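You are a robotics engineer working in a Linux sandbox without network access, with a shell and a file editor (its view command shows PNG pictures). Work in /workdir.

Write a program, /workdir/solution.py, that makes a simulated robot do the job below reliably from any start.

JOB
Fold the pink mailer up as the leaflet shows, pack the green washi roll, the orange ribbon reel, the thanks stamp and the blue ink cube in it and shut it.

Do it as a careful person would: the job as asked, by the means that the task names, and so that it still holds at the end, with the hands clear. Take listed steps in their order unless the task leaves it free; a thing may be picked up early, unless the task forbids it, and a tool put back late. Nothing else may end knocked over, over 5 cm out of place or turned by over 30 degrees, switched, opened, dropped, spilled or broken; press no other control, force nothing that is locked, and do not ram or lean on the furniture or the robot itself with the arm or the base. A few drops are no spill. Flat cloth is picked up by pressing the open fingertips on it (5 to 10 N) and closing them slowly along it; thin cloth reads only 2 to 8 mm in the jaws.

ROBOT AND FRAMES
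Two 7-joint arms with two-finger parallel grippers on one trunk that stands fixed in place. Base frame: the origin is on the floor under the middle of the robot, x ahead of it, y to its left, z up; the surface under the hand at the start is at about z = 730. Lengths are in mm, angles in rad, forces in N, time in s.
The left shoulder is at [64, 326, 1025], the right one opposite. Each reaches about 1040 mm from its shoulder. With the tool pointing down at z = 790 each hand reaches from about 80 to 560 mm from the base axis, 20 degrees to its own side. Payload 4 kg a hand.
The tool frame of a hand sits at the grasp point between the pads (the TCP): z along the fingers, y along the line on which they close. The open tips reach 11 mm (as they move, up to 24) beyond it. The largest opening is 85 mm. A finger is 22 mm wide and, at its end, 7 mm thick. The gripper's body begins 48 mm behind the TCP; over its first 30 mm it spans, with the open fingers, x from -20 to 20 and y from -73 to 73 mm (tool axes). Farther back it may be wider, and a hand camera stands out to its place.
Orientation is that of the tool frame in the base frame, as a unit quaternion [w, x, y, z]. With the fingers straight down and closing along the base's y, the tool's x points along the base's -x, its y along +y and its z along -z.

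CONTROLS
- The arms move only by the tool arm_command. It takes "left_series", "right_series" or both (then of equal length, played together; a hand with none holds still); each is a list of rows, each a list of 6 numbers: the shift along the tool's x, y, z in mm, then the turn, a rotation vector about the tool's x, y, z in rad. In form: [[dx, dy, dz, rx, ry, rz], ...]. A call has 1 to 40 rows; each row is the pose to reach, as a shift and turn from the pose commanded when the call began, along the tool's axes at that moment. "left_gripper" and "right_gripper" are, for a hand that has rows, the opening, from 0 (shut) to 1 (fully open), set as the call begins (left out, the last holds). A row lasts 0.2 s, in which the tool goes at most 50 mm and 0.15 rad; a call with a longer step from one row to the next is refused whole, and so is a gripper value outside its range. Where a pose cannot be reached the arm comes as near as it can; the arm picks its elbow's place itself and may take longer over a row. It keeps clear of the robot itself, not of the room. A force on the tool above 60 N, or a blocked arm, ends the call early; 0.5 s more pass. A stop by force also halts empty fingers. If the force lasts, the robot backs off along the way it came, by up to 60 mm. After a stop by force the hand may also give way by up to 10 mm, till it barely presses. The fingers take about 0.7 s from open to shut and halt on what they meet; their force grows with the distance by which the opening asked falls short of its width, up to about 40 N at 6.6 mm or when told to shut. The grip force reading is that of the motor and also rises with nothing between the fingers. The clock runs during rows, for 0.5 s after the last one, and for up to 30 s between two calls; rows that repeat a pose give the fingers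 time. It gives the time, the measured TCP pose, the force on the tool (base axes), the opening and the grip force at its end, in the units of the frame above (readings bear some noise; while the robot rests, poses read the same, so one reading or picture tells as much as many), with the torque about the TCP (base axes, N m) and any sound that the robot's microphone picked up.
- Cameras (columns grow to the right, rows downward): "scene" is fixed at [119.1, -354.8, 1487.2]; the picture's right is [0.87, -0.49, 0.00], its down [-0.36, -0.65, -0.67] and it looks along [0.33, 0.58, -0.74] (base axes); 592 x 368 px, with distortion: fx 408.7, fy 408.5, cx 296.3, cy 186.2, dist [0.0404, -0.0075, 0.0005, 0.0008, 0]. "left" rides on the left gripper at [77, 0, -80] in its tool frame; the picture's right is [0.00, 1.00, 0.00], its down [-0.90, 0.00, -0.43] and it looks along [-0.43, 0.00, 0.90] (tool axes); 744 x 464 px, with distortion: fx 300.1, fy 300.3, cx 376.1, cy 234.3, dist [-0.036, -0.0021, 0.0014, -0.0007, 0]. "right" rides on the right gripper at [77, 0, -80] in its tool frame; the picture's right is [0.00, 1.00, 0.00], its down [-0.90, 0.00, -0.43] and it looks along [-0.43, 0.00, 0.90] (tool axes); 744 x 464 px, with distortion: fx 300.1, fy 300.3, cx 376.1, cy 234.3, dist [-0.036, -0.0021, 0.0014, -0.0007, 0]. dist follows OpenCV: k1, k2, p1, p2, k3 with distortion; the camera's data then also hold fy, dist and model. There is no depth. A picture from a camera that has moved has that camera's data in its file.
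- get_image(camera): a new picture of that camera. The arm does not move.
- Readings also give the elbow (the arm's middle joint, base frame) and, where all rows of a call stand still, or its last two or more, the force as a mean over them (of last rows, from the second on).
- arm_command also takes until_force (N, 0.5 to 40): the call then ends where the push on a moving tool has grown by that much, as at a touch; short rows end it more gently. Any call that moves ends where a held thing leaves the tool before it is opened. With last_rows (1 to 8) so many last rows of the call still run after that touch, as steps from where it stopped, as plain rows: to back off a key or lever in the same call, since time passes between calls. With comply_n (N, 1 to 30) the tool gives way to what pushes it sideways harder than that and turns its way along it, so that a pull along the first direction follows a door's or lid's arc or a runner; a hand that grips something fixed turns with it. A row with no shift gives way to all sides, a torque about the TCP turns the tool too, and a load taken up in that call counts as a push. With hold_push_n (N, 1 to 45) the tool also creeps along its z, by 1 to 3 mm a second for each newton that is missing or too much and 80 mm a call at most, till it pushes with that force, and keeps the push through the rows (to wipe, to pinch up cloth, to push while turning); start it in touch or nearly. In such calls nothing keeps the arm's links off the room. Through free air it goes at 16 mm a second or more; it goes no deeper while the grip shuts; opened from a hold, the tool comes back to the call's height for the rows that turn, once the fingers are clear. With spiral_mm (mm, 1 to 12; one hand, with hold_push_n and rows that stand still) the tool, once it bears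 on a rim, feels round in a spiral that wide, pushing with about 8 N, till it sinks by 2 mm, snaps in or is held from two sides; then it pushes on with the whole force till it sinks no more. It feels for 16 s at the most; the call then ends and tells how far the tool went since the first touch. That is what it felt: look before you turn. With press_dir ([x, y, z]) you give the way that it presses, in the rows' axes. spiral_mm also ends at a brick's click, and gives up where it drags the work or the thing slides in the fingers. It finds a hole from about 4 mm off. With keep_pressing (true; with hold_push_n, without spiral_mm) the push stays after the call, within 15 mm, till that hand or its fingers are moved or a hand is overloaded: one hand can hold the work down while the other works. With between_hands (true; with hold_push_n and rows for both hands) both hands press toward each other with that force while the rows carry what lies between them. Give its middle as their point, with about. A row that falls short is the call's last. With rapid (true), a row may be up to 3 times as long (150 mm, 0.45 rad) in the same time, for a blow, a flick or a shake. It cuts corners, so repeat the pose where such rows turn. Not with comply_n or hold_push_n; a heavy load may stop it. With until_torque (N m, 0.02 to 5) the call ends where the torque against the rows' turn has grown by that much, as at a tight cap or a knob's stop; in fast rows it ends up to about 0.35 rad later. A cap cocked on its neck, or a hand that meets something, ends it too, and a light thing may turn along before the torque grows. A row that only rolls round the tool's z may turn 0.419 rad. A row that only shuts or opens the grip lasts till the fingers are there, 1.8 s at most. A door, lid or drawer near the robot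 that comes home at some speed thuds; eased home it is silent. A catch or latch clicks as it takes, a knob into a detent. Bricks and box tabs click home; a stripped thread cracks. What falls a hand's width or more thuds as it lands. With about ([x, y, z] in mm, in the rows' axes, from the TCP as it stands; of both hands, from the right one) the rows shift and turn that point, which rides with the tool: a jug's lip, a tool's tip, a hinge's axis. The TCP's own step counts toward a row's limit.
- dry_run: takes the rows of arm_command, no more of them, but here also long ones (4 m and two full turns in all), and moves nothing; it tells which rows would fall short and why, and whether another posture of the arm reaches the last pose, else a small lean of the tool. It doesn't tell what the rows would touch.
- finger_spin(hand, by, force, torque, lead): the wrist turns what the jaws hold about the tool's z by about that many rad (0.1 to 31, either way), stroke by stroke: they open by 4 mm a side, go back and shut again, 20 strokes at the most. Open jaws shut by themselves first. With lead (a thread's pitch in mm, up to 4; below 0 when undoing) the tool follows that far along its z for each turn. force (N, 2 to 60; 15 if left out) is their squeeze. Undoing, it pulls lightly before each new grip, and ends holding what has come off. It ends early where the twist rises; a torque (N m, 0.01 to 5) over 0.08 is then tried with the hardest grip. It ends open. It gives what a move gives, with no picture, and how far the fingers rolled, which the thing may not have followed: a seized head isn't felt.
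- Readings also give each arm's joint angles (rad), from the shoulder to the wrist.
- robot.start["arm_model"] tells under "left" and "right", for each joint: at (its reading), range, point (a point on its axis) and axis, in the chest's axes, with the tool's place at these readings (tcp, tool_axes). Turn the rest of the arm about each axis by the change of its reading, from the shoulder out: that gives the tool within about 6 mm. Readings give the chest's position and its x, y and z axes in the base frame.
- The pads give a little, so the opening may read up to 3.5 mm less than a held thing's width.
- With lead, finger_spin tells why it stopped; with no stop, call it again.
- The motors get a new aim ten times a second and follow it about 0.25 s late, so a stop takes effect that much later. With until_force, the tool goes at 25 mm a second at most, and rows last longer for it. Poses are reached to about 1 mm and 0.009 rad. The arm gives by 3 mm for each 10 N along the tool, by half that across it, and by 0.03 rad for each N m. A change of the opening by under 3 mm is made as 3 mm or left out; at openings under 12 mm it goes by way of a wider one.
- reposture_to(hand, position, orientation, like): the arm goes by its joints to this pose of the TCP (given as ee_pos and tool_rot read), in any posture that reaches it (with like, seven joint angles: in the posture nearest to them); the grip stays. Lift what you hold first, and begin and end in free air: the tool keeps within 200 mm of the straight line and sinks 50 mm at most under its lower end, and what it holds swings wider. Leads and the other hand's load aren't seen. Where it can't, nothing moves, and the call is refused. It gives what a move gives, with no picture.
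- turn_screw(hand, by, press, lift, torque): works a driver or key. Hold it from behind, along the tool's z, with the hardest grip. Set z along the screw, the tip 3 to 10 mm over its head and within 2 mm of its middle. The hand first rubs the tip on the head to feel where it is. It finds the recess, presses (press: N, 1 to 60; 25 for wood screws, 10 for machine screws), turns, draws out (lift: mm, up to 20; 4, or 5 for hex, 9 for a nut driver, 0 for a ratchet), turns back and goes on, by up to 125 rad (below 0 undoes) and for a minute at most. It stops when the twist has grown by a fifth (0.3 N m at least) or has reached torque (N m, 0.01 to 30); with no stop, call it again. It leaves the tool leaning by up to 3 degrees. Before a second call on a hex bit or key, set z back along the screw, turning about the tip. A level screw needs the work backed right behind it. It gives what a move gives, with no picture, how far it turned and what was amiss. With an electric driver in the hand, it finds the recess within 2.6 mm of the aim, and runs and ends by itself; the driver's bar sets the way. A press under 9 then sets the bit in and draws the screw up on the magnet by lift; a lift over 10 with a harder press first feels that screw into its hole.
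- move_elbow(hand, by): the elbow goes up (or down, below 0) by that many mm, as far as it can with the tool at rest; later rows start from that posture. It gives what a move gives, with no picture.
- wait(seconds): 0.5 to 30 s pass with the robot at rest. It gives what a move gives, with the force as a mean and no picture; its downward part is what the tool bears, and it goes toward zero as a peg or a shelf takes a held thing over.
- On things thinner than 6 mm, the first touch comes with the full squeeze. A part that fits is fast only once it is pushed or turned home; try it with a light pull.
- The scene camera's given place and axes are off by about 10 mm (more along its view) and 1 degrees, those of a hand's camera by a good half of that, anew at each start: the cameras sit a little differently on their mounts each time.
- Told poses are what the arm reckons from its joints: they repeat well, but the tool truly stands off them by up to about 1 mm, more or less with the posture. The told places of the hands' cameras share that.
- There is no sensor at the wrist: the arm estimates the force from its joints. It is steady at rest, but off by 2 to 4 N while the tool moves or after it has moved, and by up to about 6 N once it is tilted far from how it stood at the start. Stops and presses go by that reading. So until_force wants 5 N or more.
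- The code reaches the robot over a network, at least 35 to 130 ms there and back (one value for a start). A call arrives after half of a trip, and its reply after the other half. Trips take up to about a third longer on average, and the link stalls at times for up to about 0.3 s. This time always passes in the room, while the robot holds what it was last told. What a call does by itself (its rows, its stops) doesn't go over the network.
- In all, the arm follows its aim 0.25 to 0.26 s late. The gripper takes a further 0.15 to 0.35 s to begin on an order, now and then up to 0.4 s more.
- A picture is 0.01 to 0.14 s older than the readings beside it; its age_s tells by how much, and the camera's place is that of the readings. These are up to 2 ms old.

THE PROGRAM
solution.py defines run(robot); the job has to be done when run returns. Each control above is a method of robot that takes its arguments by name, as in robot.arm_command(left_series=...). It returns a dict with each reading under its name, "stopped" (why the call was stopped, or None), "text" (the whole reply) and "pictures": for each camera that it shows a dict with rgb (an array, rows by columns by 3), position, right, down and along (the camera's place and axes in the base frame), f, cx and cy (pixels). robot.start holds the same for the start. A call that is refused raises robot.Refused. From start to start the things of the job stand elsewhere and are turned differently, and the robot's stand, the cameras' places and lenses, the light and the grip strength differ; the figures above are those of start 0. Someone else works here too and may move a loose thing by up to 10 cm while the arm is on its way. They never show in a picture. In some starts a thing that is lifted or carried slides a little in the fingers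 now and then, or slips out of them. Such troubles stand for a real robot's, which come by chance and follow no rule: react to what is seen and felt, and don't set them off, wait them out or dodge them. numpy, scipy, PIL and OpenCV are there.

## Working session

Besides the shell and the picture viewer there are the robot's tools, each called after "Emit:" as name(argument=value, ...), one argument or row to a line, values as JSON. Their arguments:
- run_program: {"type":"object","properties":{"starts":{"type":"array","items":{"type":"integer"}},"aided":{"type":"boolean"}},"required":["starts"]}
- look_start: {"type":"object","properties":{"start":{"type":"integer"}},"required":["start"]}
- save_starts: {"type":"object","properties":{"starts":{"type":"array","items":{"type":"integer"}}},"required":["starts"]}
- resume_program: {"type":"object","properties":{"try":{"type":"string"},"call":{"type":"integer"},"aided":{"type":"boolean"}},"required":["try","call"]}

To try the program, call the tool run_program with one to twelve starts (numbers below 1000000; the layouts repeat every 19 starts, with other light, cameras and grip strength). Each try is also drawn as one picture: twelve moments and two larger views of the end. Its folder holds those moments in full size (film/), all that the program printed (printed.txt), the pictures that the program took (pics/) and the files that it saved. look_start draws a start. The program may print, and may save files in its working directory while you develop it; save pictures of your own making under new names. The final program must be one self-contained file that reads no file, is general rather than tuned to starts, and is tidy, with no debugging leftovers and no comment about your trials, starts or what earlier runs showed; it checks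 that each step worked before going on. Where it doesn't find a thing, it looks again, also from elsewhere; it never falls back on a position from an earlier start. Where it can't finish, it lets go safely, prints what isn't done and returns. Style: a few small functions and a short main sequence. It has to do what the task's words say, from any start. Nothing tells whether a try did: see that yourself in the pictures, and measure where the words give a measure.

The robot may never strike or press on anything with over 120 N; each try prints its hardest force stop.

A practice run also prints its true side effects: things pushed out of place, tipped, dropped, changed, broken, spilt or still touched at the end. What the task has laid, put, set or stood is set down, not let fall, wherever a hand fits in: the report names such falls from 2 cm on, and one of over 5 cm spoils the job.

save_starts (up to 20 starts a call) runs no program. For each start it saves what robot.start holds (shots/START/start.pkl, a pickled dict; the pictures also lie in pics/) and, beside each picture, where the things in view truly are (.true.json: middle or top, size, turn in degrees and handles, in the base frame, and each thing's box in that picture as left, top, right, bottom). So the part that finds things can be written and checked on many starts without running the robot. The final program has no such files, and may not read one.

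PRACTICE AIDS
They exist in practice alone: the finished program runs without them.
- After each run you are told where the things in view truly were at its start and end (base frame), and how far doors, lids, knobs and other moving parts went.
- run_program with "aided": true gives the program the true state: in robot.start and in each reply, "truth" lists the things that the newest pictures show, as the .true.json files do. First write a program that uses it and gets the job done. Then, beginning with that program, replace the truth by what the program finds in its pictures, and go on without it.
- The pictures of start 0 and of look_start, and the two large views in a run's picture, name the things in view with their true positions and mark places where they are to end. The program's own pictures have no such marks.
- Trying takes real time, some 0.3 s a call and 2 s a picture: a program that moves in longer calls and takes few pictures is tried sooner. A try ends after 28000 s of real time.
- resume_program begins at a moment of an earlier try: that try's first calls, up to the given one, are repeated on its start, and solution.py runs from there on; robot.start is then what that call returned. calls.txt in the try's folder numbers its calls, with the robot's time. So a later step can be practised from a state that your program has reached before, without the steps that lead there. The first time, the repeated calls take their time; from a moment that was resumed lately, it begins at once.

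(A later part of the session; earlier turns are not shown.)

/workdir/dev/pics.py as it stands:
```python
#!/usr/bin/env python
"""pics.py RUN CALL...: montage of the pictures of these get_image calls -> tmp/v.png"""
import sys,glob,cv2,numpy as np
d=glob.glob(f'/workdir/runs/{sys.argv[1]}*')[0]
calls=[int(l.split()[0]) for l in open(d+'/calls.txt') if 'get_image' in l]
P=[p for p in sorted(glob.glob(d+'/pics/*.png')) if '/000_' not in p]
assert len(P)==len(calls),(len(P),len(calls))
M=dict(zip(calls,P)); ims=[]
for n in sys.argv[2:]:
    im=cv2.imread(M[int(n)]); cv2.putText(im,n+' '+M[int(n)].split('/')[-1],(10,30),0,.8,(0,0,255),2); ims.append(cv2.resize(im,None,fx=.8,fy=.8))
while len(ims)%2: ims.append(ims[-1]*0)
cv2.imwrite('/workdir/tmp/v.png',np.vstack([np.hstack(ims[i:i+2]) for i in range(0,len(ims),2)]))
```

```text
truly, at the end (base frame, mm): pink mailer left wall top middle [449.0, 297.0, 795.0], turned to 89.4 degrees (shut 90.0, open 0.0); pink mailer left outer wall middle [448.0, 300.0, 763.0], turned to 89.6 degrees (shut 90.0, open 0.0); pink mailer left lid wing middle [449.0, 287.0, 769.0], turned to 94.4 degrees (shut 90.0, open 0.0); pink mailer left inner wall middle [449.0, 293.0, 764.0], turned to 89.9 degrees (shut 90.0, open 0.0); pink mailer right wall top middle [452.0, 106.0, 795.0], turned to 87.9 degrees (shut 90.0, open 0.0); pink mailer lid middle [451.0, 202.0, 792.0], turned to 90.9 degrees (shut 90.0, open 0.0); pink mailer right outer wall middle [452.0, 103.0, 763.0], turned to 89.6 degrees (shut 90.0, open 0.0); pink mailer right lid wing middle [452.0, 117.0, 769.0], turned to 95.5 degrees (shut 90.0, open 0.0); pink mailer right inner wall middle [452.0, 110.0, 764.0], turned to 91.4 degrees (shut 90.0, open 0.0); pink mailer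 front wall middle [386.0, 200.0, 763.0], turned to 89.2 degrees (shut 90.0, open 0.0); pink mailer tuck flap middle [389.0, 200.0, 762.0], turned to 88.7 degrees (shut 90.0, open 0.0); pink mailer back wall middle [514.0, 203.0, 763.0], turned to 91.2 degrees (shut 90.0, open 0.0); bamboo tray middle [377.0, -164.0, 737.0], turned 92.0 degrees; box leaflet middle [809.0, 229.0, 863.0], turned -89.0 degrees
truly, parts that move: pink mailer back wall turns from 90 (shut) to 0 (open) degrees: -0 at the start, -0.1 to 91.2 on the way, 91.2 at the end; pink mailer left back ear turns from 90 (shut) to 0 (open) degrees: 0 at the start, -1.3 to 136.7 on the way, 89.6 at the end; pink mailer lid turns from 90 (shut) to 0 (open) degrees: -0 at the start, -1.2 to 90.9 on the way, 90.9 at the end; pink mailer left lid wing turns from 90 (shut) to 0 (open) degrees: 0 at the start, -0.2 to 172 on the way, 94.4 at the end; pink mailer left outer wall turns from 90 (shut) to 0 (open) degrees: 0 at the start, 0 to 90.5 on the way, 89.6 at the end; pink mailer left wall top turns from 90 (shut) to 0 (open) degrees: 0 at the start, 0 to 93.6 on the way, 89.4 at the end; pink mailer right back ear turns from 90 (shut) to 0 (open) degrees: 0 at the start, -1.3 to 135.7 on the way, 89.6 at the end; pink mailer right lid wing turns from 90 (shut) to 0 (open) degrees: 0 at the start, 0 to 172 on the way, 95.5 at the end
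END

start 506: the program ran to its end; ended at 622 s after 341 calls; force stops 0; side effects: thanks stamp was let fall 5 cm into its place; picture: runs/072_start506/film.png
truly, at the start (base frame, mm): pink mailer middle [400.0, 142.0, 731.0], turned -58.0 degrees; green washi roll middle [327.0, -138.0, 743.0], turned 90.0 degrees; pink mailer inside top [403.0, 144.0, 733.0], turned -58.0 degrees; orange ribbon reel middle [426.0, -225.0, 743.0], turned -110.0 degrees; thanks stamp middle [326.0, -224.0, 743.0], turned -84.0 degrees; blue ink cube middle [427.0, -139.0, 743.0], turned -96.0 degrees; teal t-shirt middle [588.0, -399.0, 763.0], its own corners (two of the hem, then the upper outer ends) [[509.0, -347.0, 732.0], [684.0, -326.0, 735.0], [655.0, -395.0, 731.0], [567.0, -403.0, 731.0]], the middle of its top edge [652.0, -416.0, 732.0], 18% lying open; pink mailer right outer wall middle [468.0, 32.0, 731.0], turned to 0.0 degrees (shut 90.0, open 0.0); wooden heart middle [749.0, -360.0, 739.0], turned -75.0 degrees; bamboo tray middle [377.0, -182.0, 737.0], turned -90.0 degrees; pink mailer right back ear middle [545.0, 86.0, 731.0], turned to 0.0 degrees (shut 90.0, open 0.0); pink mailer right wall top middle [486.0, 2.0, 731.0], turned to 0.0 degrees (shut 90.0, open 0.0); pink mailer back wall middle [481.0, 192.0, 731.0], turned to -0.0 degrees (shut 90.0, open 0.0); pink mailer right front ear middle [384.0, -12.0, 731.0], turned to -0.0 degrees (shut 90.0, open 0.0); pink mailer right inner wall middle [504.0, -27.0, 731.0], turned to 0.0 degrees (shut 90.0, open 0.0); pink mailer front wall middle [319.0, 92.0, 731.0], turned to 0.0 degrees (shut 90.0, open 0.0)
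truly, at the end (base frame, mm): pink mailer left wall top middle [455.0, 296.0, 795.0], turned to 89.3 degrees (shut 90.0, open 0.0); pink mailer left outer wall middle [455.0, 299.0, 763.0], turned to 89.6 degrees (shut 90.0, open 0.0); pink mailer left lid wing middle [455.0, 287.0, 769.0], turned to 93.5 degrees (shut 90.0, open 0.0); pink mailer left inner wall middle [455.0, 292.0, 764.0], turned to 90.0 degrees (shut 90.0, open 0.0); pink mailer right wall top middle [457.0, 106.0, 795.0], turned to 88.1 degrees (shut 90.0, open 0.0); pink mailer lid middle [456.0, 201.0, 792.0], turned to 90.9 degrees (shut 90.0, open 0.0); pink mailer right lid wing middle [457.0, 116.0, 769.0], turned to 94.4 degrees (shut 90.0, open 0.0); pink mailer right outer wall middle [457.0, 102.0, 763.0], turned to 89.6 degrees (shut 90.0, open 0.0); pink mailer right inner wall middle [457.0, 110.0, 764.0], turned to 91.2 degrees (shut 90.0, open 0.0); pink mailer front wall middle [392.0, 201.0, 763.0], turned to 89.2 degrees (shut 90.0, open 0.0); pink mailer tuck flap middle [395.0, 201.0, 762.0], turned to 88.7 degrees (shut 90.0, open 0.0); pink mailer back wall middle [519.0, 201.0, 763.0], turned to 91.2 degrees (shut 90.0, open 0.0); bamboo tray middle [376.0, -183.0, 737.0], turned -91.0 degrees
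truly, parts that move: pink mailer right outer wall turns from 90 (shut) to 0 (open) degrees: 0 at the start, 0 to 90.5 on the way, 89.6 at the end; pink mailer right back ear turns from 90 (shut) to 0 (open) degrees: 0 at the start, -1.4 to 136.6 on the way, 89.6 at the end; pink mailer right wall top turns from 90 (shut) to 0 (open) degrees: 0 at the start, -0.4 to 94 on the way, 88.1 at the end; pink mailer back wall turns from 90 (shut) to 0 (open) degrees: -0 at the start, -0 to 135.7 on the way, 91.2 at the end; pink mailer right front ear turns from 90 (shut) to 0 (open) degrees: -0 at the start, -0 to 139.5 on the way, 89.6 at the end; pink mailer right inner wall turns from 90 (shut) to 0 (open) degrees: 0 at the start, 0 to 146.6 on the way, 91.2 at the end; pink mailer front wall turns from 90 (shut) to 0 (open) degrees: 0 at the start, 0 to 132.2 on the way, 89.2 at the end; pink mailer left back ear turns from 90 (shut) to 0 (open) degrees: 0 at the start, -1.4 to 135.4 on the way, 89.6 at the end
END

start 507: the program ran to its end; ended at 689 s after 371 calls; force stops 1, the hardest at 60 N; side effects: swap ribbon was dropped, not set down; orange ribbon reel was let fall 6 cm into its place; picture: runs/072_start507/film.png
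truly, at the start (base frame, mm): pink mailer middle [391.0, 138.0, 731.0], turned -119.0 degrees; green washi roll middle [327.0, -165.0, 743.0], turned 93.0 degrees; pink mailer inside top [395.0, 136.0, 733.0], turned -119.0 degrees; orange ribbon reel middle [431.0, -246.0, 743.0], turned -107.0 degrees; thanks stamp middle [331.0, -251.0, 743.0], turned -81.0 degrees; blue ink cube middle [427.0, -160.0, 743.0], turned -93.0 degrees; pink mailer back wall middle [475.0, 92.0, 731.0], turned to -0.0 degrees (shut 90.0, open 0.0); pink mailer lid middle [557.0, 46.0, 731.0], turned to -0.0 degrees (shut 90.0, open 0.0); pink mailer left back ear middle [534.0, 200.0, 731.0], turned to 0.0 degrees (shut 90.0, open 0.0); pink mailer left lid wing middle [612.0, 141.0, 731.0], turned to 0.0 degrees (shut 90.0, open 0.0); pink mailer left outer wall middle [455.0, 252.0, 731.0], turned to 0.0 degrees (shut 90.0, open 0.0); pink mailer tuck flap middle [635.0, 1.0, 731.0], turned to -0.0 degrees (shut 90.0, open 0.0); pink mailer left wall top middle [472.0, 282.0, 731.0], turned to 0.0 degrees (shut 90.0, open 0.0); pink mailer right lid wing middle [504.0, -51.0, 731.0], turned to 0.0 degrees (shut 90.0, open 0.0); pink mailer right back ear middle [413.0, -16.0, 731.0], turned to 0.0 degrees (shut 90.0, open 0.0); pink mailer left inner wall middle [489.0, 312.0, 731.0], turned to 0.0 degrees (shut 90.0, open 0.0)
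truly, at the end (base frame, mm): pink mailer left wall top middle [451.0, 293.0, 794.0], turned to 90.6 degrees (shut 90.0, open 0.0); pink mailer left outer wall middle [451.0, 297.0, 763.0], turned to 89.6 degrees (shut 90.0, open 0.0); pink mailer left lid wing middle [451.0, 283.0, 769.0], turned to 94.8 degrees (shut 90.0, open 0.0); pink mailer left inner wall middle [451.0, 289.0, 763.0], turned to 88.8 degrees (shut 90.0, open 0.0); pink mailer right wall top middle [453.0, 103.0, 795.0], turned to 87.9 degrees (shut 90.0, open 0.0); pink mailer lid middle [452.0, 198.0, 792.0], turned to 91.0 degrees (shut 90.0, open 0.0); pink mailer right lid wing middle [453.0, 113.0, 769.0], turned to 94.1 degrees (shut 90.0, open 0.0); pink mailer right outer wall middle [453.0, 100.0, 763.0], turned to 89.6 degrees (shut 90.0, open 0.0); pink mailer right inner wall middle [453.0, 107.0, 764.0], turned to 91.4 degrees (shut 90.0, open 0.0); pink mailer front wall middle [388.0, 197.0, 763.0], turned to 89.2 degrees (shut 90.0, open 0.0); pink mailer tuck flap middle [391.0, 197.0, 762.0], turned to 88.6 degrees (shut 90.0, open 0.0); pink mailer back wall middle [515.0, 199.0, 763.0], turned to 91.1 degrees (shut 90.0, open 0.0); bamboo tray middle [378.0, -205.0, 737.0], turned -87.0 degrees
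truly, parts that move: pink mailer back wall turns from 90 (shut) to 0 (open) degrees: -0 at the start, -0.1 to 91.2 on the way, 91.1 at the end; pink mailer lid turns from 90 (shut) to 0 (open) degrees: -0 at the start, -1.8 to 91 on the way, 91 at the end; pink mailer left back ear turns from 90 (shut) to 0 (open) degrees: 0 at the start, -1.3 to 137.1 on the way, 89.6 at the end; pink mailer left lid wing turns from 90 (shut) to 0 (open) degrees: 0 at the start, 0 to 172 on the way, 94.8 at the end; pink mailer left outer wall turns from 90 (shut) to 0 (open) degrees: 0 at the start, 0 to 90.5 on the way, 89.6 at the end; pink mailer tuck flap turns from 90 (shut) to 0 (open) degrees: -0 at the start, -0 to 120.9 on the way, 88.6 at the end; pink mailer left wall top turns from 90 (shut) to 0 (open) degrees: 0 at the start, -0.1 to 94.9 on the way, 90.6 at the end; pink mailer right lid wing turns from 90 (shut) to 0 (open) degrees: 0 at the start, 0 to 172 on the way, 94.1 at the end
1 lift the front wall: 2 tries
END

start 508: the program ran to its end; ended at 633 s after 361 calls; force stops 0; side effects: none; picture: runs/072_start508/film.png
truly, at the start (base frame, mm): pink mailer middle [355.0, 267.0, 731.0], turned -81.0 degrees; green washi roll middle [432.0, -180.0, 743.0], turned -162.0 degrees; pink mailer inside top [359.0, 268.0, 733.0], turned -81.0 degrees; orange ribbon reel middle [482.0, -58.0, 743.0], turned -2.0 degrees; thanks stamp middle [514.0, -153.0, 743.0], turned 24.0 degrees; blue ink cube middle [400.0, -85.0, 743.0], turned 12.0 degrees; bamboo tray middle [457.0, -119.0, 737.0], turned 18.0 degrees; pink mailer left lid wing middle [527.0, 406.0, 731.0], turned to 0.0 degrees (shut 90.0, open 0.0); pink mailer lid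 middle [542.0, 296.0, 731.0], turned to 0.0 degrees (shut 90.0, open 0.0); pink mailer left back ear middle [429.0, 404.0, 731.0], turned to 0.0 degrees (shut 90.0, open 0.0); pink mailer back wall middle [450.0, 282.0, 731.0], turned to -0.0 degrees (shut 90.0, open 0.0); pink mailer tuck flap middle [632.0, 310.0, 731.0], turned to -0.0 degrees (shut 90.0, open 0.0); pink mailer right lid wing middle [561.0, 187.0, 731.0], turned to 0.0 degrees (shut 90.0, open 0.0); pink mailer left outer wall middle [335.0, 395.0, 731.0], turned to 0.0 degrees (shut 90.0, open 0.0); teal t-shirt middle [638.0, -399.0, 763.0], its own corners (two of the hem, then the upper outer ends) [[559.0, -347.0, 732.0], [734.0, -326.0, 735.0], [705.0, -395.0, 731.0], [617.0, -403.0, 731.0]], the middle of its top edge [702.0, -416.0, 732.0], 18% lying open; pink mailer left wall top middle [330.0, 430.0, 731.0], turned to 0.0 degrees (shut 90.0, open 0.0)
truly, at the end (base frame, mm): pink mailer middle [452.0, 197.0, 731.0], turned -90.0 degrees; pink mailer left wall top middle [452.0, 293.0, 794.0], turned to 90.7 degrees (shut 90.0, open 0.0); pink mailer left outer wall middle [451.0, 296.0, 763.0], turned to 89.6 degrees (shut 90.0, open 0.0); pink mailer left lid wing middle [452.0, 283.0, 769.0], turned to 93.2 degrees (shut 90.0, open 0.0); pink mailer left inner wall middle [452.0, 289.0, 763.0], turned to 88.6 degrees (shut 90.0, open 0.0); pink mailer right wall top middle [452.0, 102.0, 795.0], turned to 86.5 degrees (shut 90.0, open 0.0); pink mailer lid middle [452.0, 197.0, 792.0], turned to 91.1 degrees (shut 90.0, open 0.0); pink mailer right outer wall middle [452.0, 99.0, 763.0], turned to 89.6 degrees (shut 90.0, open 0.0); pink mailer right lid wing middle [452.0, 112.0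, 769.0], turned to 94.9 degrees (shut 90.0, open 0.0); pink mailer right inner wall middle [452.0, 106.0, 764.0], turned to 92.8 degrees (shut 90.0, open 0.0); pink mailer front wall middle [387.0, 197.0, 763.0], turned to 89.3 degrees (shut 90.0, open 0.0); pink mailer tuck flap middle [390.0, 197.0, 762.0], turned to 88.5 degrees (shut 90.0, open 0.0); pink mailer back wall middle [515.0, 198.0, 763.0], turned to 91.0 degrees (shut 90.0, open 0.0); bamboo tray middle [457.0, -119.0, 737.0], turned 18.0 degrees
truly, parts that move: pink mailer left lid wing turns from 90 (shut) to 0 (open) degrees: 0 at the start, 0 to 172 on the way, 93.2 at the end; pink mailer lid turns from 90 (shut) to 0 (open) degrees: 0 at the start, 0 to 91.1 on the way, 91.1 at the end; pink mailer left back ear turns from 90 (shut) to 0 (open) degrees: 0 at the start, -1 to 138.2 on the way, 89.6 at the end; pink mailer back wall turns from 90 (shut) to 0 (open) degrees: -0 at the start, -0.1 to 91.2 on the way, 91 at the end; pink mailer tuck flap turns from 90 (shut) to 0 (open) degrees: -0 at the start, -0.2 to 116.2 on the way, 88.5 at the end; pink mailer right lid wing turns from 90 (shut) to 0 (open) degrees: 0 at the start, 0 to 172 on the way, 94.9 at the end; pink mailer left outer wall turns from 90 (shut) to 0 (open) degrees: 0 at the start, -0.1 to 90.5 on the way, 89.6 at the end; pink mailer left wall top turns from 90 (shut) to 0 (open) degrees: 0 at the start, 0 to 94.9 on the way, 90.7 at the end
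END

start 509: the program ran to its end; ended at 694 s after 362 calls; force stops 0; side effects: none; picture: runs/072_start509/film.png
truly, at the start (base frame, mm): pink mailer middle [390.0, 147.0, 731.0], turned -105.0 degrees; green washi roll middle [321.0, -300.0, 743.0], turned -159.0 degrees; pink mailer inside top [394.0, 146.0, 733.0], turned -105.0 degrees; orange ribbon reel middle [365.0, -176.0, 743.0], turned 1.0 degrees; thanks stamp middle [401.0, -269.0, 743.0], turned 27.0 degrees; blue ink cube middle [285.0, -207.0, 743.0], turned 15.0 degrees; teal t-shirt middle [588.0, -399.0, 763.0], its own corners (two of the hem, then the upper outer ends) [[509.0, -347.0, 732.0], [684.0, -326.0, 735.0], [655.0, -395.0, 731.0], [567.0, -403.0, 731.0]], the middle of its top edge [652.0, -416.0, 732.0], 18% lying open; pink mailer back wall middle [482.0, 123.0, 731.0], turned to -0.0 degrees (shut 90.0, open 0.0); pink mailer right back ear middle [450.0, 4.0, 731.0], turned to 0.0 degrees (shut 90.0, open 0.0); pink mailer right outer wall middle [357.0, 21.0, 731.0], turned to 0.0 degrees (shut 90.0, open 0.0); pink mailer lid middle [573.0, 100.0, 731.0], turned to -0.0 degrees (shut 90.0, open 0.0); pink mailer right lid wing middle [547.0, -8.0, 731.0], turned to 0.0 degrees (shut 90.0, open 0.0); pink mailer right wall top middle [348.0, -12.0, 731.0], turned to 0.0 degrees (shut 90.0, open 0.0); pink mailer left back ear middle [512.0, 243.0, 731.0], turned to 0.0 degrees (shut 90.0, open 0.0); bamboo tray middle [343.0, -238.0, 737.0], turned 21.0 degrees; pink mailer right inner wall middle [340.0, -45.0, 731.0], turned to 0.0 degrees (shut 90.0, open 0.0)
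truly, at the end (base frame, mm): pink mailer left wall top middle [446.0, 294.0, 795.0], turned to 88.0 degrees (shut 90.0, open 0.0); pink mailer left outer wall middle [446.0, 298.0, 763.0], turned to 89.6 degrees (shut 90.0, open 0.0); pink mailer left lid wing middle [446.0, 284.0, 769.0], turned to 94.9 degrees (shut 90.0, open 0.0); pink mailer left inner wall middle [446.0, 290.0, 764.0], turned to 91.3 degrees (shut 90.0, open 0.0); pink mailer right wall top middle [452.0, 104.0, 795.0], turned to 88.3 degrees (shut 90.0, open 0.0); pink mailer lid middle [450.0, 199.0, 792.0], turned to 90.9 degrees (shut 90.0, open 0.0); pink mailer right lid wing middle [452.0, 113.0, 769.0], turned to 93.3 degrees (shut 90.0, open 0.0); pink mailer right outer wall middle [453.0, 101.0, 763.0], turned to 89.6 degrees (shut 90.0, open 0.0); pink mailer right inner wall middle [452.0, 108.0, 764.0], turned to 91.0 degrees (shut 90.0, open 0.0); pink mailer front wall middle [385.0, 197.0, 763.0], turned to 89.1 degrees (shut 90.0, open 0.0); pink mailer tuck flap middle [388.0, 197.0, 762.0], turned to 88.7 degrees (shut 90.0, open 0.0); pink mailer back wall middle [513.0, 201.0, 763.0], turned to 91.2 degrees (shut 90.0, open 0.0); bamboo tray middle [343.0, -238.0, 737.0], turned 21.0 degrees
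truly, parts that move: pink mailer back wall turns from 90 (shut) to 0 (open) degrees: -0 at the start, -0 to 135.5 on the way, 91.2 at the end; pink mailer right back ear turns from 90 (shut) to 0 (open) degrees: 0 at the start, -1.2 to 137.7 on the way, 89.6 at the end; pink mailer right outer wall turns from 90 (shut) to 0 (open) degrees: 0 at the start, -0.1 to 90.5 on the way, 89.6 at the end; pink mailer lid turns from 90 (shut) to 0 (open) degrees: -0 at the start, -0 to 90.9 on the way, 90.9 at the end; pink mailer right lid wing turns from 90 (shut) to 0 (open) degrees: 0 at the start, 0 to 172 on the way, 93.3 at the end; pink mailer right wall top turns from 90 (shut) to 0 (open) degrees: 0 at the start, -0.4 to 93.9 on the way, 88.3 at the end; pink mailer left back ear turns from 90 (shut) to 0 (open) degrees: 0 at the start, -1.2 to 136.4 on the way, 89.6 at the end; pink mailer right inner wall turns from 90 (shut) to 0 (open) degrees: 0 at the start, 0 to 145.9 on the way, 91 at the end
16 pack the things: 2 tries
END
```

```bash
cd /workdir && for s in 500 501 502 503 504 505 506 507 508 509; do echo "== $s"; grep -E "^(PLAN|PACK|DROP|BLOCKED|FAILED)" runs/072_start$s/log.txt | awk '!/^PACKED/ || 1' | cut -c1-200 | grep -v PACKED | tr '\n' ';'; echo; grep PACKED runs/072_start$s/log.txt | tail -1; done; sed -n '/^STEP 16/,/^STEP 17/p' runs/072_start504/log.txt | cut -c1-170 | head -120
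```

```text
== 500
PLAN blue ink cube 0 0.11128622462456195;PACK green washi roll (-27, 49);PACK orange ribbon reel (31, 24);PACK thanks stamp (31, -34);PACK blue ink cube (-29, -24);DROP;PACK blue ink cube (-29, -24);
PACKED {'green washi roll': [-27.0, 48.0, -1.0], 'orange ribbon reel': [30.0, 23.0, 4.0], 'thanks stamp': [28.0, -33.0, -1.0], 'blue ink cube': [-31.0, -23.0, -0.0]}
== 501
PLAN blue ink cube 1 0.44574441647158425;PACK green washi roll (-27, 49);PACK orange ribbon reel (31, 24);PACK thanks stamp (31, -34);PACK blue ink cube (-29, -24);DROP;FAILED press the lid shut;FAILED press the lid shut;FAILED press the lid shut;FAILED press the lid shut;
PACKED {'green washi roll': [-28.0, 49.0, -1.0], 'orange ribbon reel': [31.0, 25.0, 3.0], 'thanks stamp': [29.0, -33.0, -0.0], 'blue ink cube': [-33.0, -65.0, 4.0]}
== 502
PLAN blue ink cube 1 0.041776802075577324;PACK green washi roll (-27, 49);PACK orange ribbon reel (31, 24);PACK thanks stamp (31, -34);PACK blue ink cube (-29, -24);DROP;PACK blue ink cube (-29, -24);
PACKED {'green washi roll': [-26.0, 48.0, 1.0], 'orange ribbon reel': [29.0, 23.0, 2.0], 'thanks stamp': [30.0, -38.0, -0.0], 'blue ink cube': [-29, -24, 0]}
== 503
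PLAN green washi roll 1 0.4429164688681656;PACK green washi roll (-27, 49);DROP;PACK orange ribbon reel (31, 24);PACK thanks stamp (31, -34);PACK blue ink cube (-29, 40);
PACKED {'green washi roll': [-29.0, -23.0, 1.0], 'orange ribbon reel': [30.0, 23.0, 4.0], 'thanks stamp': [28.0, -34.0, -1.0], 'blue ink cube': [-31.0, 42.0, 1.0]}
== 504
PLAN green washi roll 2 0.6949646580457778;PACK green washi roll (-27, 49);DROP;PACK orange ribbon reel (31, 24);PACK orange ribbon reel (31, 24);PACK thanks stamp (31, -34);PACK thanks stamp (31, -34);PACK blue ink cube (-29, -24);FAILED pack the things;PACK orange ribbon reel (31, 24);PACK orange ribbon reel (31, 24);PACK thanks stamp (31, -34);PACK thanks stamp (31, -34);FAILED pack the things;PACK orange ribbon reel (31, 24);PACK orange ribbon reel (31, 24);PACK thanks stamp (31, -34);PACK thanks stamp (31, -34);FAILED pack the things;PACK orange ribbon reel (31, 24);PACK orange ribbon reel (31, 24);PACK thanks stamp (31, -34);PACK thanks stamp (31, -34);FAILED pack the things;
PACKED {'green washi roll': [-27.0, 40.0, 2.0], 'blue ink cube': [-21.0, -25.0, -1.0]}
== 505
PLAN orange ribbon reel 1 0.5818703851927522;PACK green washi roll (-27, 49);PACK orange ribbon reel (31, 24);PACK orange ribbon reel (31, 24);DROP;PACK thanks stamp (31, -34);PACK blue ink cube (25, 19);
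PACKED {'green washi roll': [-26.0, 51.0, -1.0], 'orange ribbon reel': [-31.0, -22.0, -0.0], 'thanks stamp': [32.0, -35.0, -0.0], 'blue ink cube': [25.0, 20.0, 92.0]}
== 506
PLAN thanks stamp 2 0.7819131766876909;PACK green washi roll (-27, 49);PACK orange ribbon reel (31, 24);PACK thanks stamp (31, -34);DROP;PACK blue ink cube (-32, -11);
PACKED {'green washi roll': [-27.0, 50.0, 0.0], 'orange ribbon reel': [31.0, 25.0, 2.0], 'thanks stamp': [18.0, -33.0, -1.0], 'blue ink cube': [-31.0, -9.0, -0.0]}
== 507
BLOCKED stopped in row 3 (left hand): the force on the tool passed its limit at 60 N (the readings are from after the stop); the commanded pose is now the measured one;PLAN orange ribbon reel 2 0.2330036981348934;PACK green washi roll (-27, 49);PACK orange ribbon reel (31, 24);DROP;PACK thanks stamp (31, -34);PACK blue ink cube (-32, -44);
PACKED {'green washi roll': [-27.0, 50.0, 0.0], 'orange ribbon reel': [-3.0, 9.0, 1.0], 'thanks stamp': [30.0, -34.0, -0.0], 'blue ink cube': [-32.0, -43.0, 1.0]}
== 508
PLAN green washi roll 0 0.22138651410507337;PACK green washi roll (-27, 49);DROP;PACK green washi roll (-27, 49);PACK orange ribbon reel (31, 24);PACK thanks stamp (31, -34);PACK thanks stamp (31, -34);PACK blue ink cube (-29, -24);
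PACKED {'green washi roll': [-26.0, 49.0, -1.0], 'orange ribbon reel': [30.0, 24.0, 0.0], 'thanks stamp': [29.0, -33.0, -1.0], 'blue ink cube': [-30.0, -23.0, 0.0]}
== 509
PLAN blue ink cube 0 0.0626327568774131;PACK green washi roll (-27, 49);PACK orange ribbon reel (31, 24);PACK thanks stamp (31, -34);PACK thanks stamp (31, -34);PACK blue ink cube (-29, -24);DROP;PACK blue ink cube (-29, -24);FAILED pack the things;PACK thanks stamp (31, -34);
PACKED {'green washi roll': [-26.0, 49.0, 2.0], 'orange ribbon reel': [30.0, 23.0, 0.0], 'blue ink cube': [-30.0, -23.0, 0.0], 'thanks stamp': [28.0, -35.0, -2.0]}
STEP 16 pack the things try 1 t=390 real=1003
PLAN green washi roll 2 0.6949646580457778
PACK green washi roll (-27, 49)
  213 t393 r(-65,-350,270;180) e(1,0,0) F(2,0,-1) w85 | box(0,-0,1) y-0 
FIND 214 green washi roll [ 334.2 -298.8    1.1] err -1,-1,-0
  215 t395 r(-132,-516,110;180) e(0,1,-0) F(1,1,-1) w24 | box(0,-0,1) y-0 
FIND 216 green washi roll [ 334.1 -298.7   -1.5] err -1,-1,-0
  217 t400 r(-133,-515,10;180) e(-1,1,-0) F(1,0,0) w24 | box(0,-0,1) y-0 
FIND 218 green washi roll None 
  219 t403 r(-133,-516,10;180) e(-1,1,-0) F(0,0,1) w11 | box(0,-0,1) y-0 
  220 t406 r(-35,-165,46;180) e(-0,0,-0) F(0,1,0) w11 | box(0,-0,1) y-0 roll(-35,-147,49;-180,t0) 
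  221 t408 r(-29,32,88;180) e(1,1,-0) F(1,-1,0) w11 | box(0,-0,1) y-0 roll(-29,50,92;-180,t0) 
  222 t409 r(-26,32,70;180) e(1,0,0) F(1,-1,1) w11 | box(0,-0,1) y-0 roll(-26,50,73;-180,t0) 
DROP
  223 t412 r(-26,32,70;180) e(1,0,0) F(1,-0,1) w17 | box(0,-0,1) y-0 roll(-26,41,12;-180,t0) 
  224 t413 r(-26,32,70;180) e(1,0,0) F(1,-0,2) w4 | box(0,-0,1) y-0 
  225 t415 r(-26,32,35;180) e(1,1,0) F(1,1,-1) w4 | box(0,-0,1) y-0 
  226 t416 r(-26,33,21;180) e(1,1,19) F(-0,-0,1) w4 | box(0,-0,1) y-0  !! stopped in row 7 (right hand): the force on the tool changed by as much as was asked; the comman
  227 t418 r(-26,33,21;180) e(-0,0,0) F(-0,-0,0) w12 | box(0,-0,1) y-0 
  228 t419 r(-26,32,111;180) e(0,-0,0) F(1,1,-0) w12 | box(0,-0,1) y-0 
  229 t421 r(-30,-10,130;180) e(0,-0,-0) F(1,-0,0) w85 | box(0,-0,1) y-0 
FIND 230 green washi roll [438.7 239.9   1.6] err -1,-1,0
  231 t422 r(-35,-166,130;180) e(-0,-1,0) F(0,2,1) w85 | box(0,-0,1) y-0 
PACKED {'green washi roll': [-27.0, 40.0, 2.0]}
PACK orange ribbon reel (31, 24)
  232 t425 r(-66,-350,271;180) e(0,-0,1) F(1,-0,-0) w85 | box(0,-0,1) y-0 
FIND 233 orange ribbon reel [ 411.  -191.7    1.6] err -1,-1,0
  234 t427 r(-54,-392,111;180) e(-0,0,1) F(2,-0,-1) w74 | box(0,-0,1) y-0 
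FIND 235 orange ribbon reel [ 411.9 -192.     2.5] err -0,-1,0
  236 t432 r(-53,-393,7;180) e(0,-0,1) F(1,-0,0) w74 | box(0,-0,1) y-0 
FIND 237 orange ribbon reel [ 412.2 -192.     2. ] err 0,-1,0
  238 t435 r(-53,-393,8;180) e(0,-0,1) F(1,-0,0) w50 | box(0,-0,1) y-0 reel(-53,-393,13;-14,t0) 
  239 t438 r(-34,-166,46;180) e(1,-1,-0) F(1,1,-0) w50 | box(0,-0,1) y-0 reel(-35,-166,52;-14,t0) 
  240 t440 r(-30,15,86;180) e(0,-9,-2) F(0,-2,0) w42 | box(0,-0,1) y-0 reel(-31,-43,12;14,t180)  !! stopped in row 7 (right hand): the held thing left the tool; cmd=meas
  241 t441 r(-30,24,88;180) e(-0,-0,0) F(-0,-1,-0) w42 | box(0,-0,1) y-0 
  242 t443 r(-30,24,88;180) e(-0,0,0) F(-0,-0,-1) w50 | box(0,-0,1) y-0 
  243 t444 r(-59,24,174;180) e(-1,0,0) F(0,0,0) w50 | box(0,-0,1) y-0 
  244 t445 r(-31,-10,130;180) e(-1,0,-0) F(0,-0,1) w85 | box(0,-0,1) y-0 
FIND 245 orange ribbon reel None 
  246 t447 r(-35,-164,128;180) e(-0,1,-2) F(1,1,1) w85 | box(0,-0,1) y-0 
PACKED {'green washi roll': [-27.0, 40.0, 2.0]}
PACK orange ribbon reel (31, 24)
  247 t449 r(-65,-349,268;180) e(1,1,-2) F(3,-1,1) w85 | box(0,-0,1) y-0 
FIND 248 orange ribbon reel None 
  249 t451 r(-65,-501,266;180) e(1,-1,-4) F(2,2,0) w85 | box(0,-0,1) y-0 
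FIND 250 orange ribbon reel None 
  251 t454 r(35,-260,271;180) e(1,0,1) F(2,1,-1) w85 | box(0,-0,1) y-0 
FIND 252 orange ribbon reel None 
  253 t456 r(-136,-200,271;180) e(0,0,1) F(1,1,-2) w85 | box(0,-0,1) y-0 
FIND 254 orange ribbon reel None 
  255 t458 r(-66,-69,270;180) e(-0,1,-0) F(0,-0,1) w85 | box(0,-0,1) y-0 
FIND 256 orange ribbon reel None 
PACKED {'green washi roll': [-27.0, 40.0, 2.0]}
PACK thanks stamp (31, -34)
  257 t461 r(-66,-349,270;180) e(0,1,0) F(2,2,0) w85 | box(0,-0,1) y-0 
FIND 258 thanks stamp [ 419.7 -290.7   11.3] err -1,0,0
  259 t467 r(-47,-490,110;11) e(0,1,0) F(1,1,2) w58 | box(0,-0,1) y-0 
FIND 260 thanks stamp [ 420.3 -291.7   11.1] err -1,-1,0
  261 t472 r(-46,-491,9;12) e(-0,1,0) F(1,1,0) w58 | box(0,-0,1) y-0 
FIND 262 thanks stamp [ 454.2 -285.4    9.3] err 33,6,-2
  263 t474 r(-47,-491,110;12) e(-1,1,0) F(1,0,-1) w58 | box(0,-0,1) y-0 
PACKED {'green washi roll': [-27.0, 40.0, 2.0]}
PACK thanks stamp (31, -34)
  264 t479 r(-66,-349,270;180) e(0,1,0) F(2,-0,1) w85 | box(0,-0,1) y-0 
FIND 265 thanks stamp [ 419.5 -290.8   11.2] err -2,0,0
  266 t486 r(-47,-490,110;11) e(0,1,0) F(1,1,0) w58 | box(0,-0,1) y-0 
FIND 267 thanks stamp [ 420.3 -291.7   11.1] err -1,-1,0
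  268 t491 r(-47,-491,8;11) e(-1,1,-0) F(0,1,-0) w58 | box(0,-0,1) y-0 
FIND 269 thanks stamp [ 454.2 -285.7    8.9] err 33,5,-2
  270 t493 r(-46,-492,110;11) e(1,0,0) F(1,1,-1) w58 | box(0,-0,1) y-0 
PACKED {'green washi roll': [-27.0, 40.0, 2.0]}
PACK blue ink cube (-29, -24)
  271 t498 r(-65,-349,270;180) e(1,1,0) F(0,1,-0) w85 | box(0,-0,1) y-0 
FIND 272 blue ink cube [ 325.8 -198.6   -1.3] err -1,-1,-0
  273 t501 r(-141,-398,110;179) e(-0,1,-0) F(2,-2,0) w64 | box(0,-0,1) y-0 
FIND 274 blue ink cube [ 325.8 -198.8   -1.1] err -1,-1,-0
  275 t506 r(-141,-399,8;179) e(-1,0,-0) F(2,-0,0) w64 | box(0,-0,1) y-0 
FIND 276 blue ink cube [ 325.4 -199.    -0.3] err -2,-1,1
  277 t508 r(-141,-399,8;179) e(-1,0,0) F(1,-1,0) w40 | box(0,-0,1) y-0 
  278 t511 r(-36,-165,47;180) e(-1,0,1) F(1,0,-0) w40 | box(0,-0,1) y-0 cube(-35,-165,51;0,t0) 
  279 t513 r(-31,-23,88;180) e(-1,1,0) F(1,-0,-1) w40 | box(0,-0,1) y-0 cube(-30,-24,93;0,t0) 
  280 t515 r(-30,-23,33;180) e(-1,1,0) F(-0,0,0) w40 | box(0,-0,1) y-0 cube(-28,-23,38;0,t0) 
  281 t516 r(-30,-24,25;180) e(-1,0,25) F(1,2,1) w40 | box(0,-0,1) y-0 cube(-28,-24,30;0,t0)  !! stopped in row 5 (right hand): the force on the tool changed by as much a
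  282 t518 r(-30,-24,25;180) e(0,0,0) F(1,2,-0) w48 | box(0,-0,1) y-0 
  283 t520 r(-30,-23,113;180) e(-1,0,-2) F(0,1,0) w48 | box(0,-0,1) y-0 
  284 t522 r(-31,-9,130;180) e(-1,1,-0) F(2,1,1) w85 | box(0,-0,1) y-0 
FIND 285 blue ink cube [444.5 175.   -1. ] err 6,-2,-1
  286 t524 r(-36,-165,129;180) e(-1,0,-1) F(0,-0,0) w85 | box(0,-0,1) y-0 
PACKED {'green washi roll': [-27.0, 40.0, 2.0], 'blue ink cube': [-21.0, -25.0, -1.0]}
FAILED pack the things
STEP 16 pack the things try 2 t=524 real=1219
PACK orange ribbon reel (31, 24)
  287 t526 r(-67,-349,270;180) e(-1,1,0) F(0,1,-1) w85 | box(0,-0,1) y-0 
FIND 288 orange ribbon reel None 
  289 t528 r(-67,-500,270;180) e(-1,0,0) F(0,2,-0) w85 | box(0,-0,1) y-0 
FIND 290 orange ribbon reel None 
  291 t530 r(34,-259,269;180) e(-0,1,-1) F(1,-1,-1) w85 | box(0,-0,1) y-0 
FIND 292 orange ribbon reel None 
  293 t532 r(-137,-199,270;180) e(-1,1,0) F(1,0,-0) w85 | box(0,-0,1) y-0 
FIND 294 orange ribbon reel None 
  295 t533 r(-66,-69,269;180) e(-0,1,-1) F(0,-0,1) w85 | box(0,-0,1) y-0 
FIND 296 orange ribbon reel None 
PACKED {'green washi roll': [-27.0, 40.0, 2.0], 'blue ink cube': [-21.0, -25.0, -1.0]}
PACK orange ribbon reel (31, 24)
  297 t536 r(-67,-349,270;180) e(-1,1,-0) F(1,2,-0) w85 | box(0,-0,1) y-0 
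FIND 298 orange ribbon reel None 
  299 t537 r(-67,-500,270;180) e(-1,0,0) F(2,1,-1) w85 | box(0,-0,1) y-0 
FIND 300 orange ribbon reel None 
  301 t540 r(34,-260,270;180) e(0,0,0) F(1,1,-1) w85 | box(0,-0,1) y-0 
FIND 302 orange ribbon reel None 
  303 t543 r(-136,-200,270;180) e(0,0,0) F(0,1,1) w85 | box(0,-0,1) y-0 
FIND 304 orange ribbon reel None 
  305 t545 r(-66,-70,270;180) e(-0,1,-0) F(1,2,-0) w85 | box(0,-0,1) y-0 
FIND 306 orange ribbon reel None 
PACKED {'green washi roll': [-27.0, 40.0, 2.0], 'blue ink cube': [-21.0, -25.0, -1.0]}
PACK thanks stamp (31, -34)
  307 t549 r(-66,-350,270;180) e(-0,0,-0) F(2,1,-0) w85 | box(0,-0,1) y-0 
FIND 308 thanks stamp [ 419.8 -290.5   11.3] err -1,1,0
  309 t556 r(-48,-490,110;11) e(-1,1,-0) F(1,1,2) w58 | box(0,-0,1) y-0 
FIND 310 thanks stamp [ 420.3 -291.7   11.1] err -1,-1,0
```

```bash
cd /workdir && for s in 505 508 509 502; do echo "== $s"; sed -n '/^STEP 16/,/^STEP 17/p' runs/072_start$s/log.txt | grep -E "^(FIND|PACK |DROP)|!!" | cut -c1-150; done; python dev/pics.py 072_start504 245 260 262 285
```

```text
== 505
PACK green washi roll (-27, 49)
FIND 215 green washi roll [ 416.  -210.4    2.5] err -1,1,-0
FIND 217 green washi roll [ 417.  -210.1   -0.9] err -0,1,-0
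FIND 219 green washi roll None 
  224 t408 r(-26,31,10;180) e(1,-0,8) F(-0,1,0) w12 | box(1,0,1) y-0 roll(-26,50,12;-88,t0)  !! stopped in row 9 (right hand): the force on the tool c
FIND 228 green washi roll [438.7 251.3  -1.4] err 1,0,-0
PACK orange ribbon reel (31, 24)
FIND 231 orange ribbon reel [ 312.5 -128.8   -1.6] err -1,0,0
FIND 233 orange ribbon reel [ 313.3 -128.8    0.5] err 0,0,0
  234 t423 r(-149,-330,17;150) e(2,-1,10) F(1,-0,2) w74 | box(1,0,1) y-0 reel(-165,-357,13;72,t0)  !! stopped in row 22 (right hand): the force on the
PACK orange ribbon reel (31, 24)
FIND 237 orange ribbon reel [ 300.1 -156.5    2.4] err 0,-0,0
FIND 239 orange ribbon reel [ 300.4 -156.1    1.8] err 0,-0,0
FIND 241 orange ribbon reel [ 301.1 -157.4   -1.4] err 1,-1,0
DROP
FIND 251 orange ribbon reel [433.5 179.1  -0. ] err -0,1,-0
PACK thanks stamp (31, -34)
FIND 254 thanks stamp [ 424.2 -119.1   98. ] err -1,1,0
FIND 256 thanks stamp [ 424.7 -119.4   98.5] err -0,1,0
FIND 258 thanks stamp [ 424.9 -121.8   98.7] err -0,-2,1
  263 t478 r(32,-35,7;180) e(1,-1,7) F(0,-0,0) w34 | box(1,0,1) y-0 stamp(32,-35,13;-180,t0)  !! stopped in row 9 (right hand): the force on the tool 
FIND 267 thanks stamp [496.5 166.4  -0.1] err 0,1,-0
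PACK blue ink cube (25, 19)
FIND 270 blue ink cube [ 332.9 -205.6   -4. ] err -0,0,-0
FIND 272 blue ink cube [ 333.1 -205.4   85.3] err 0,1,-1
FIND 274 blue ink cube [ 333.  -206.3   -3. ] err -0,-0,1
  279 t509 r(25,19,7;180) e(-1,0,7) F(-0,-1,1) w40 | box(0,-1,1) y-0 cube(26,19,12;-180,t0)  !! stopped in row 9 (right hand): the force on the tool c
FIND 283 blue ink cube [489.3 220.7  91.7] err -1,1,2
== 508
PACK green washi roll (-27, 49)
FIND 217 green washi roll [ 431.  -179.8    0.6] err -1,0,-0
FIND 219 green washi roll [ 432.1 -180.3   -1.1] err 0,-0,-0
FIND 221 green washi roll None 
DROP
PACK green washi roll (-27, 49)
FIND 230 green washi roll [ 433.2 -135.6   -1.8] err -1,-1,-0
FIND 232 green washi roll [ 434.9 -135.6    0.4] err 1,-1,-0
FIND 234 green washi roll None 
  239 t414 r(-26,31,9;180) e(1,-0,7) F(-0,-1,3) w11 | box(-0,-0,1) y0 roll(-26,50,12;-170,t0)  !! stopped in row 9 (right hand): the force on the tool
FIND 243 green washi roll [439.2 249.4  -1.4] err 0,-1,-0
PACK orange ribbon reel (31, 24)
FIND 246 orange ribbon reel [480.8 -58.3   2.4] err -1,-0,0
FIND 248 orange ribbon reel [482.6 -57.8   2.1] err 1,0,0
FIND 250 orange ribbon reel [483.9 -58.3   2.2] err 2,-0,0
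  255 t439 r(32,24,5;180) e(-0,0,6) F(1,-0,3) w49 | box(-0,-0,1) y0 reel(30,25,12;-9,t0)  !! stopped in row 9 (right hand): the force on the tool chan
FIND 259 orange ribbon reel [494.9 224.2  -0. ] err -0,-1,0
PACK thanks stamp (31, -34)
FIND 262 thanks stamp [ 512.5 -151.8   23.7] err -2,1,-0
FIND 264 thanks stamp [ 514.3 -152.7   24.2] err 0,0,0
FIND 266 thanks stamp None 
PACK thanks stamp (31, -34)
FIND 271 thanks stamp [ 420.2 -157.5   26.5] err -1,0,-1
FIND 273 thanks stamp [ 422.1 -157.9   26.5] err 1,0,-1
FIND 275 thanks stamp [ 423.  -157.5   25.6] err 2,1,-1
  280 t480 r(31,-34,9;180) e(-1,0,8) F(1,-1,5) w34 | box(-0,-0,1) y0 stamp(29,-34,13;0,t0)  !! stopped in row 9 (right hand): the force on the tool ch
FIND 284 thanks stamp [493.7 166.6  -0.7] err -0,1,-1
PACK blue ink cube (-29, -24)
FIND 287 blue ink cube [399.5 -85.5  12.4] err -0,-0,0
FIND 289 blue ink cube [401.  -84.8  11.9] err 1,0,-0
FIND 291 blue ink cube [400.3 -85.3  11.9] err 0,-0,-0
  296 t506 r(-29,-24,8;180) e(0,0,8) F(0,0,3) w40 | box(-0,-0,1) y0 cube(-30,-23,12;0,t0)  !! stopped in row 9 (right hand): the force on the tool cha
FIND 300 blue ink cube [435.1 176.8  -0. ] err 0,1,-1
== 509
PACK green washi roll (-27, 49)
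FIND 213 green washi roll [ 321.1 -300.5    0.6] err 0,-1,-0
FIND 215 green washi roll [ 322.  -300.5    0.8] err 1,-0,-0
FIND 217 green washi roll None 
  222 t417 r(-26,32,8;180) e(1,0,6) F(-0,1,0) w11 | box(-1,0,1) y-0 roll(-26,49,12;-160,t0)  !! stopped in row 9 (right hand): the force on the tool c
FIND 226 green washi roll [439.  249.1   2.2] err -0,-1,-0
PACK orange ribbon reel (31, 24)
FIND 229 orange ribbon reel [ 365.3 -176.2    3. ] err 0,-0,0
FIND 231 orange ribbon reel [ 366.5 -176.9    1.9] err 2,-1,0
FIND 233 orange ribbon reel [ 367.6 -177.5    0.1] err 3,-1,-0
  238 t444 r(33,24,4;180) e(0,-0,6) F(1,0,-0) w49 | box(-1,0,1) y-0 reel(30,24,12;31,t1)  !! stopped in row 9 (right hand): the force on the tool chan
FIND 242 orange ribbon reel [494.7 224.1   0.7] err -0,-1,-0
PACK thanks stamp (31, -34)
FIND 245 thanks stamp [ 401. -269.   27.] err 0,0,0
FIND 247 thanks stamp [ 400.6 -269.8   26.4] err -0,-1,-1
FIND 249 thanks stamp [ 431.6 -255.6   21.3] err 31,13,-6
PACK thanks stamp (31, -34)
FIND 252 thanks stamp [ 401.2 -268.2   26.9] err 0,1,-0
FIND 254 thanks stamp [ 400.8 -269.8   26.3] err -0,-1,-1
FIND 256 thanks stamp [ 430.8 -256.2   21.2] err 30,13,-6
PACK blue ink cube (-29, -24)
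FIND 259 blue ink cube [ 285.7 -206.3   15.2] err 1,1,0
FIND 261 blue ink cube [ 285.5 -206.8   14.6] err 0,0,-0
FIND 263 blue ink cube [ 285.  -206.7   14.6] err 0,0,-0
DROP
PACK blue ink cube (-29, -24)
FIND 272 blue ink cube [ 294.8 -192.3   18.2] err 1,-0,0
FIND 274 blue ink cube [ 294.5 -192.8   17.5] err 0,-1,-0
FIND 276 blue ink cube [ 293.6 -192.7   17.5] err -0,-1,-0
  281 t530 r(-29,-24,8;181) e(-0,0,8) F(-0,1,1) w40 | box(-1,0,1) y-0 cube(-29,-23,12;1,t0)  !! stopped in row 9 (right hand): the force on the tool c
FIND 285 blue ink cube [435.1 177.    0.4] err -1,0,-1
PACK thanks stamp (31, -34)
FIND 288 thanks stamp [ 401.2 -268.3   26.9] err 0,1,-0
FIND 290 thanks stamp [ 400.7 -269.7   26.4] err -0,-1,-1
FIND 292 thanks stamp None 
  297 t564 r(31,-34,7;180) e(0,-0,6) F(-0,0,1) w34 | box(-1,0,1) y-0 stamp(29,-35,13;179,t0)  !! stopped in row 9 (right hand): the force on the tool 
FIND 301 thanks stamp [493.7 165.6  -1.2] err -0,1,-0
== 502
PACK green washi roll (-27, 49)
FIND 220 green washi roll [339.4 -99.3   0.5] err 0,-1,0
FIND 222 green washi roll [340.3 -98.9  -1.4] err 1,-1,0
FIND 224 green washi roll None 
  229 t428 r(-26,31,9;180) e(1,-0,7) F(1,1,2) w12 | box(1,1,1) y-0 roll(-27,50,12;79,t0)  !! stopped in row 9 (right hand): the force on the tool chan
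FIND 233 green washi roll [439.2 247.2   1. ] err 1,-2,0
PACK orange ribbon reel (31, 24)
FIND 236 orange ribbon reel [ 423.7 -200.9    2.4] err -0,-2,0
FIND 238 orange ribbon reel [ 424.8 -200.1    2. ] err 1,-1,0
FIND 240 orange ribbon reel [ 426.7 -200.     3.9] err 3,-1,0
  245 t454 r(32,25,6;180) e(0,1,8) F(1,0,2) w50 | box(1,2,1) y-0 reel(29,26,12;-120,t0)  !! stopped in row 9 (right hand): the force on the tool chang
FIND 249 orange ribbon reel [494.4 222.    1.9] err 0,-2,0
PACK thanks stamp (31, -34)
FIND 252 thanks stamp [ 324.8 -183.5   86.4] err -0,-1,-1
FIND 254 thanks stamp [ 325.5 -181.8   86.1] err 1,0,-1
FIND 256 thanks stamp [ 324.9 -184.9   85.4] err -0,-3,-2
  261 t484 r(31,-35,7;180) e(-0,-1,6) F(1,3,2) w34 | box(1,2,1) y-0 stamp(30,-34,13;1,t0)  !! stopped in row 9 (right hand): the force on the tool cha
FIND 265 thanks stamp [494.9 161.5  -0.2] err -0,-1,-1
PACK blue ink cube (-29, -24)
FIND 268 blue ink cube [ 437.3 -115.7   74.5] err -1,-2,-1
FIND 270 blue ink cube [ 437.8 -114.6   74. ] err -0,-1,-1
FIND 272 blue ink cube [ 438.  -114.7   73.7] err 0,-1,-1
DROP
FIND 282 blue ink cube None 
PACK blue ink cube (-29, -24)
FIND 285 blue ink cube [439.  -39.8  79.7] err -2,-3,-2
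FIND 287 blue ink cube [436.3 -37.8  82. ] err -5,-1,-0
FIND 289 blue ink cube [429.3 -37.9  80.8] err -12,-1,-1
  294 t537 r(-29,-24,15;180) e(0,0,15) F(1,2,2) w40 | box(-0,-1,1) y-0 cube(-24,-23,13;90,t178)  !! stopped in row 7 (right hand): the force on the to
FIND 298 blue ink cube None 
```

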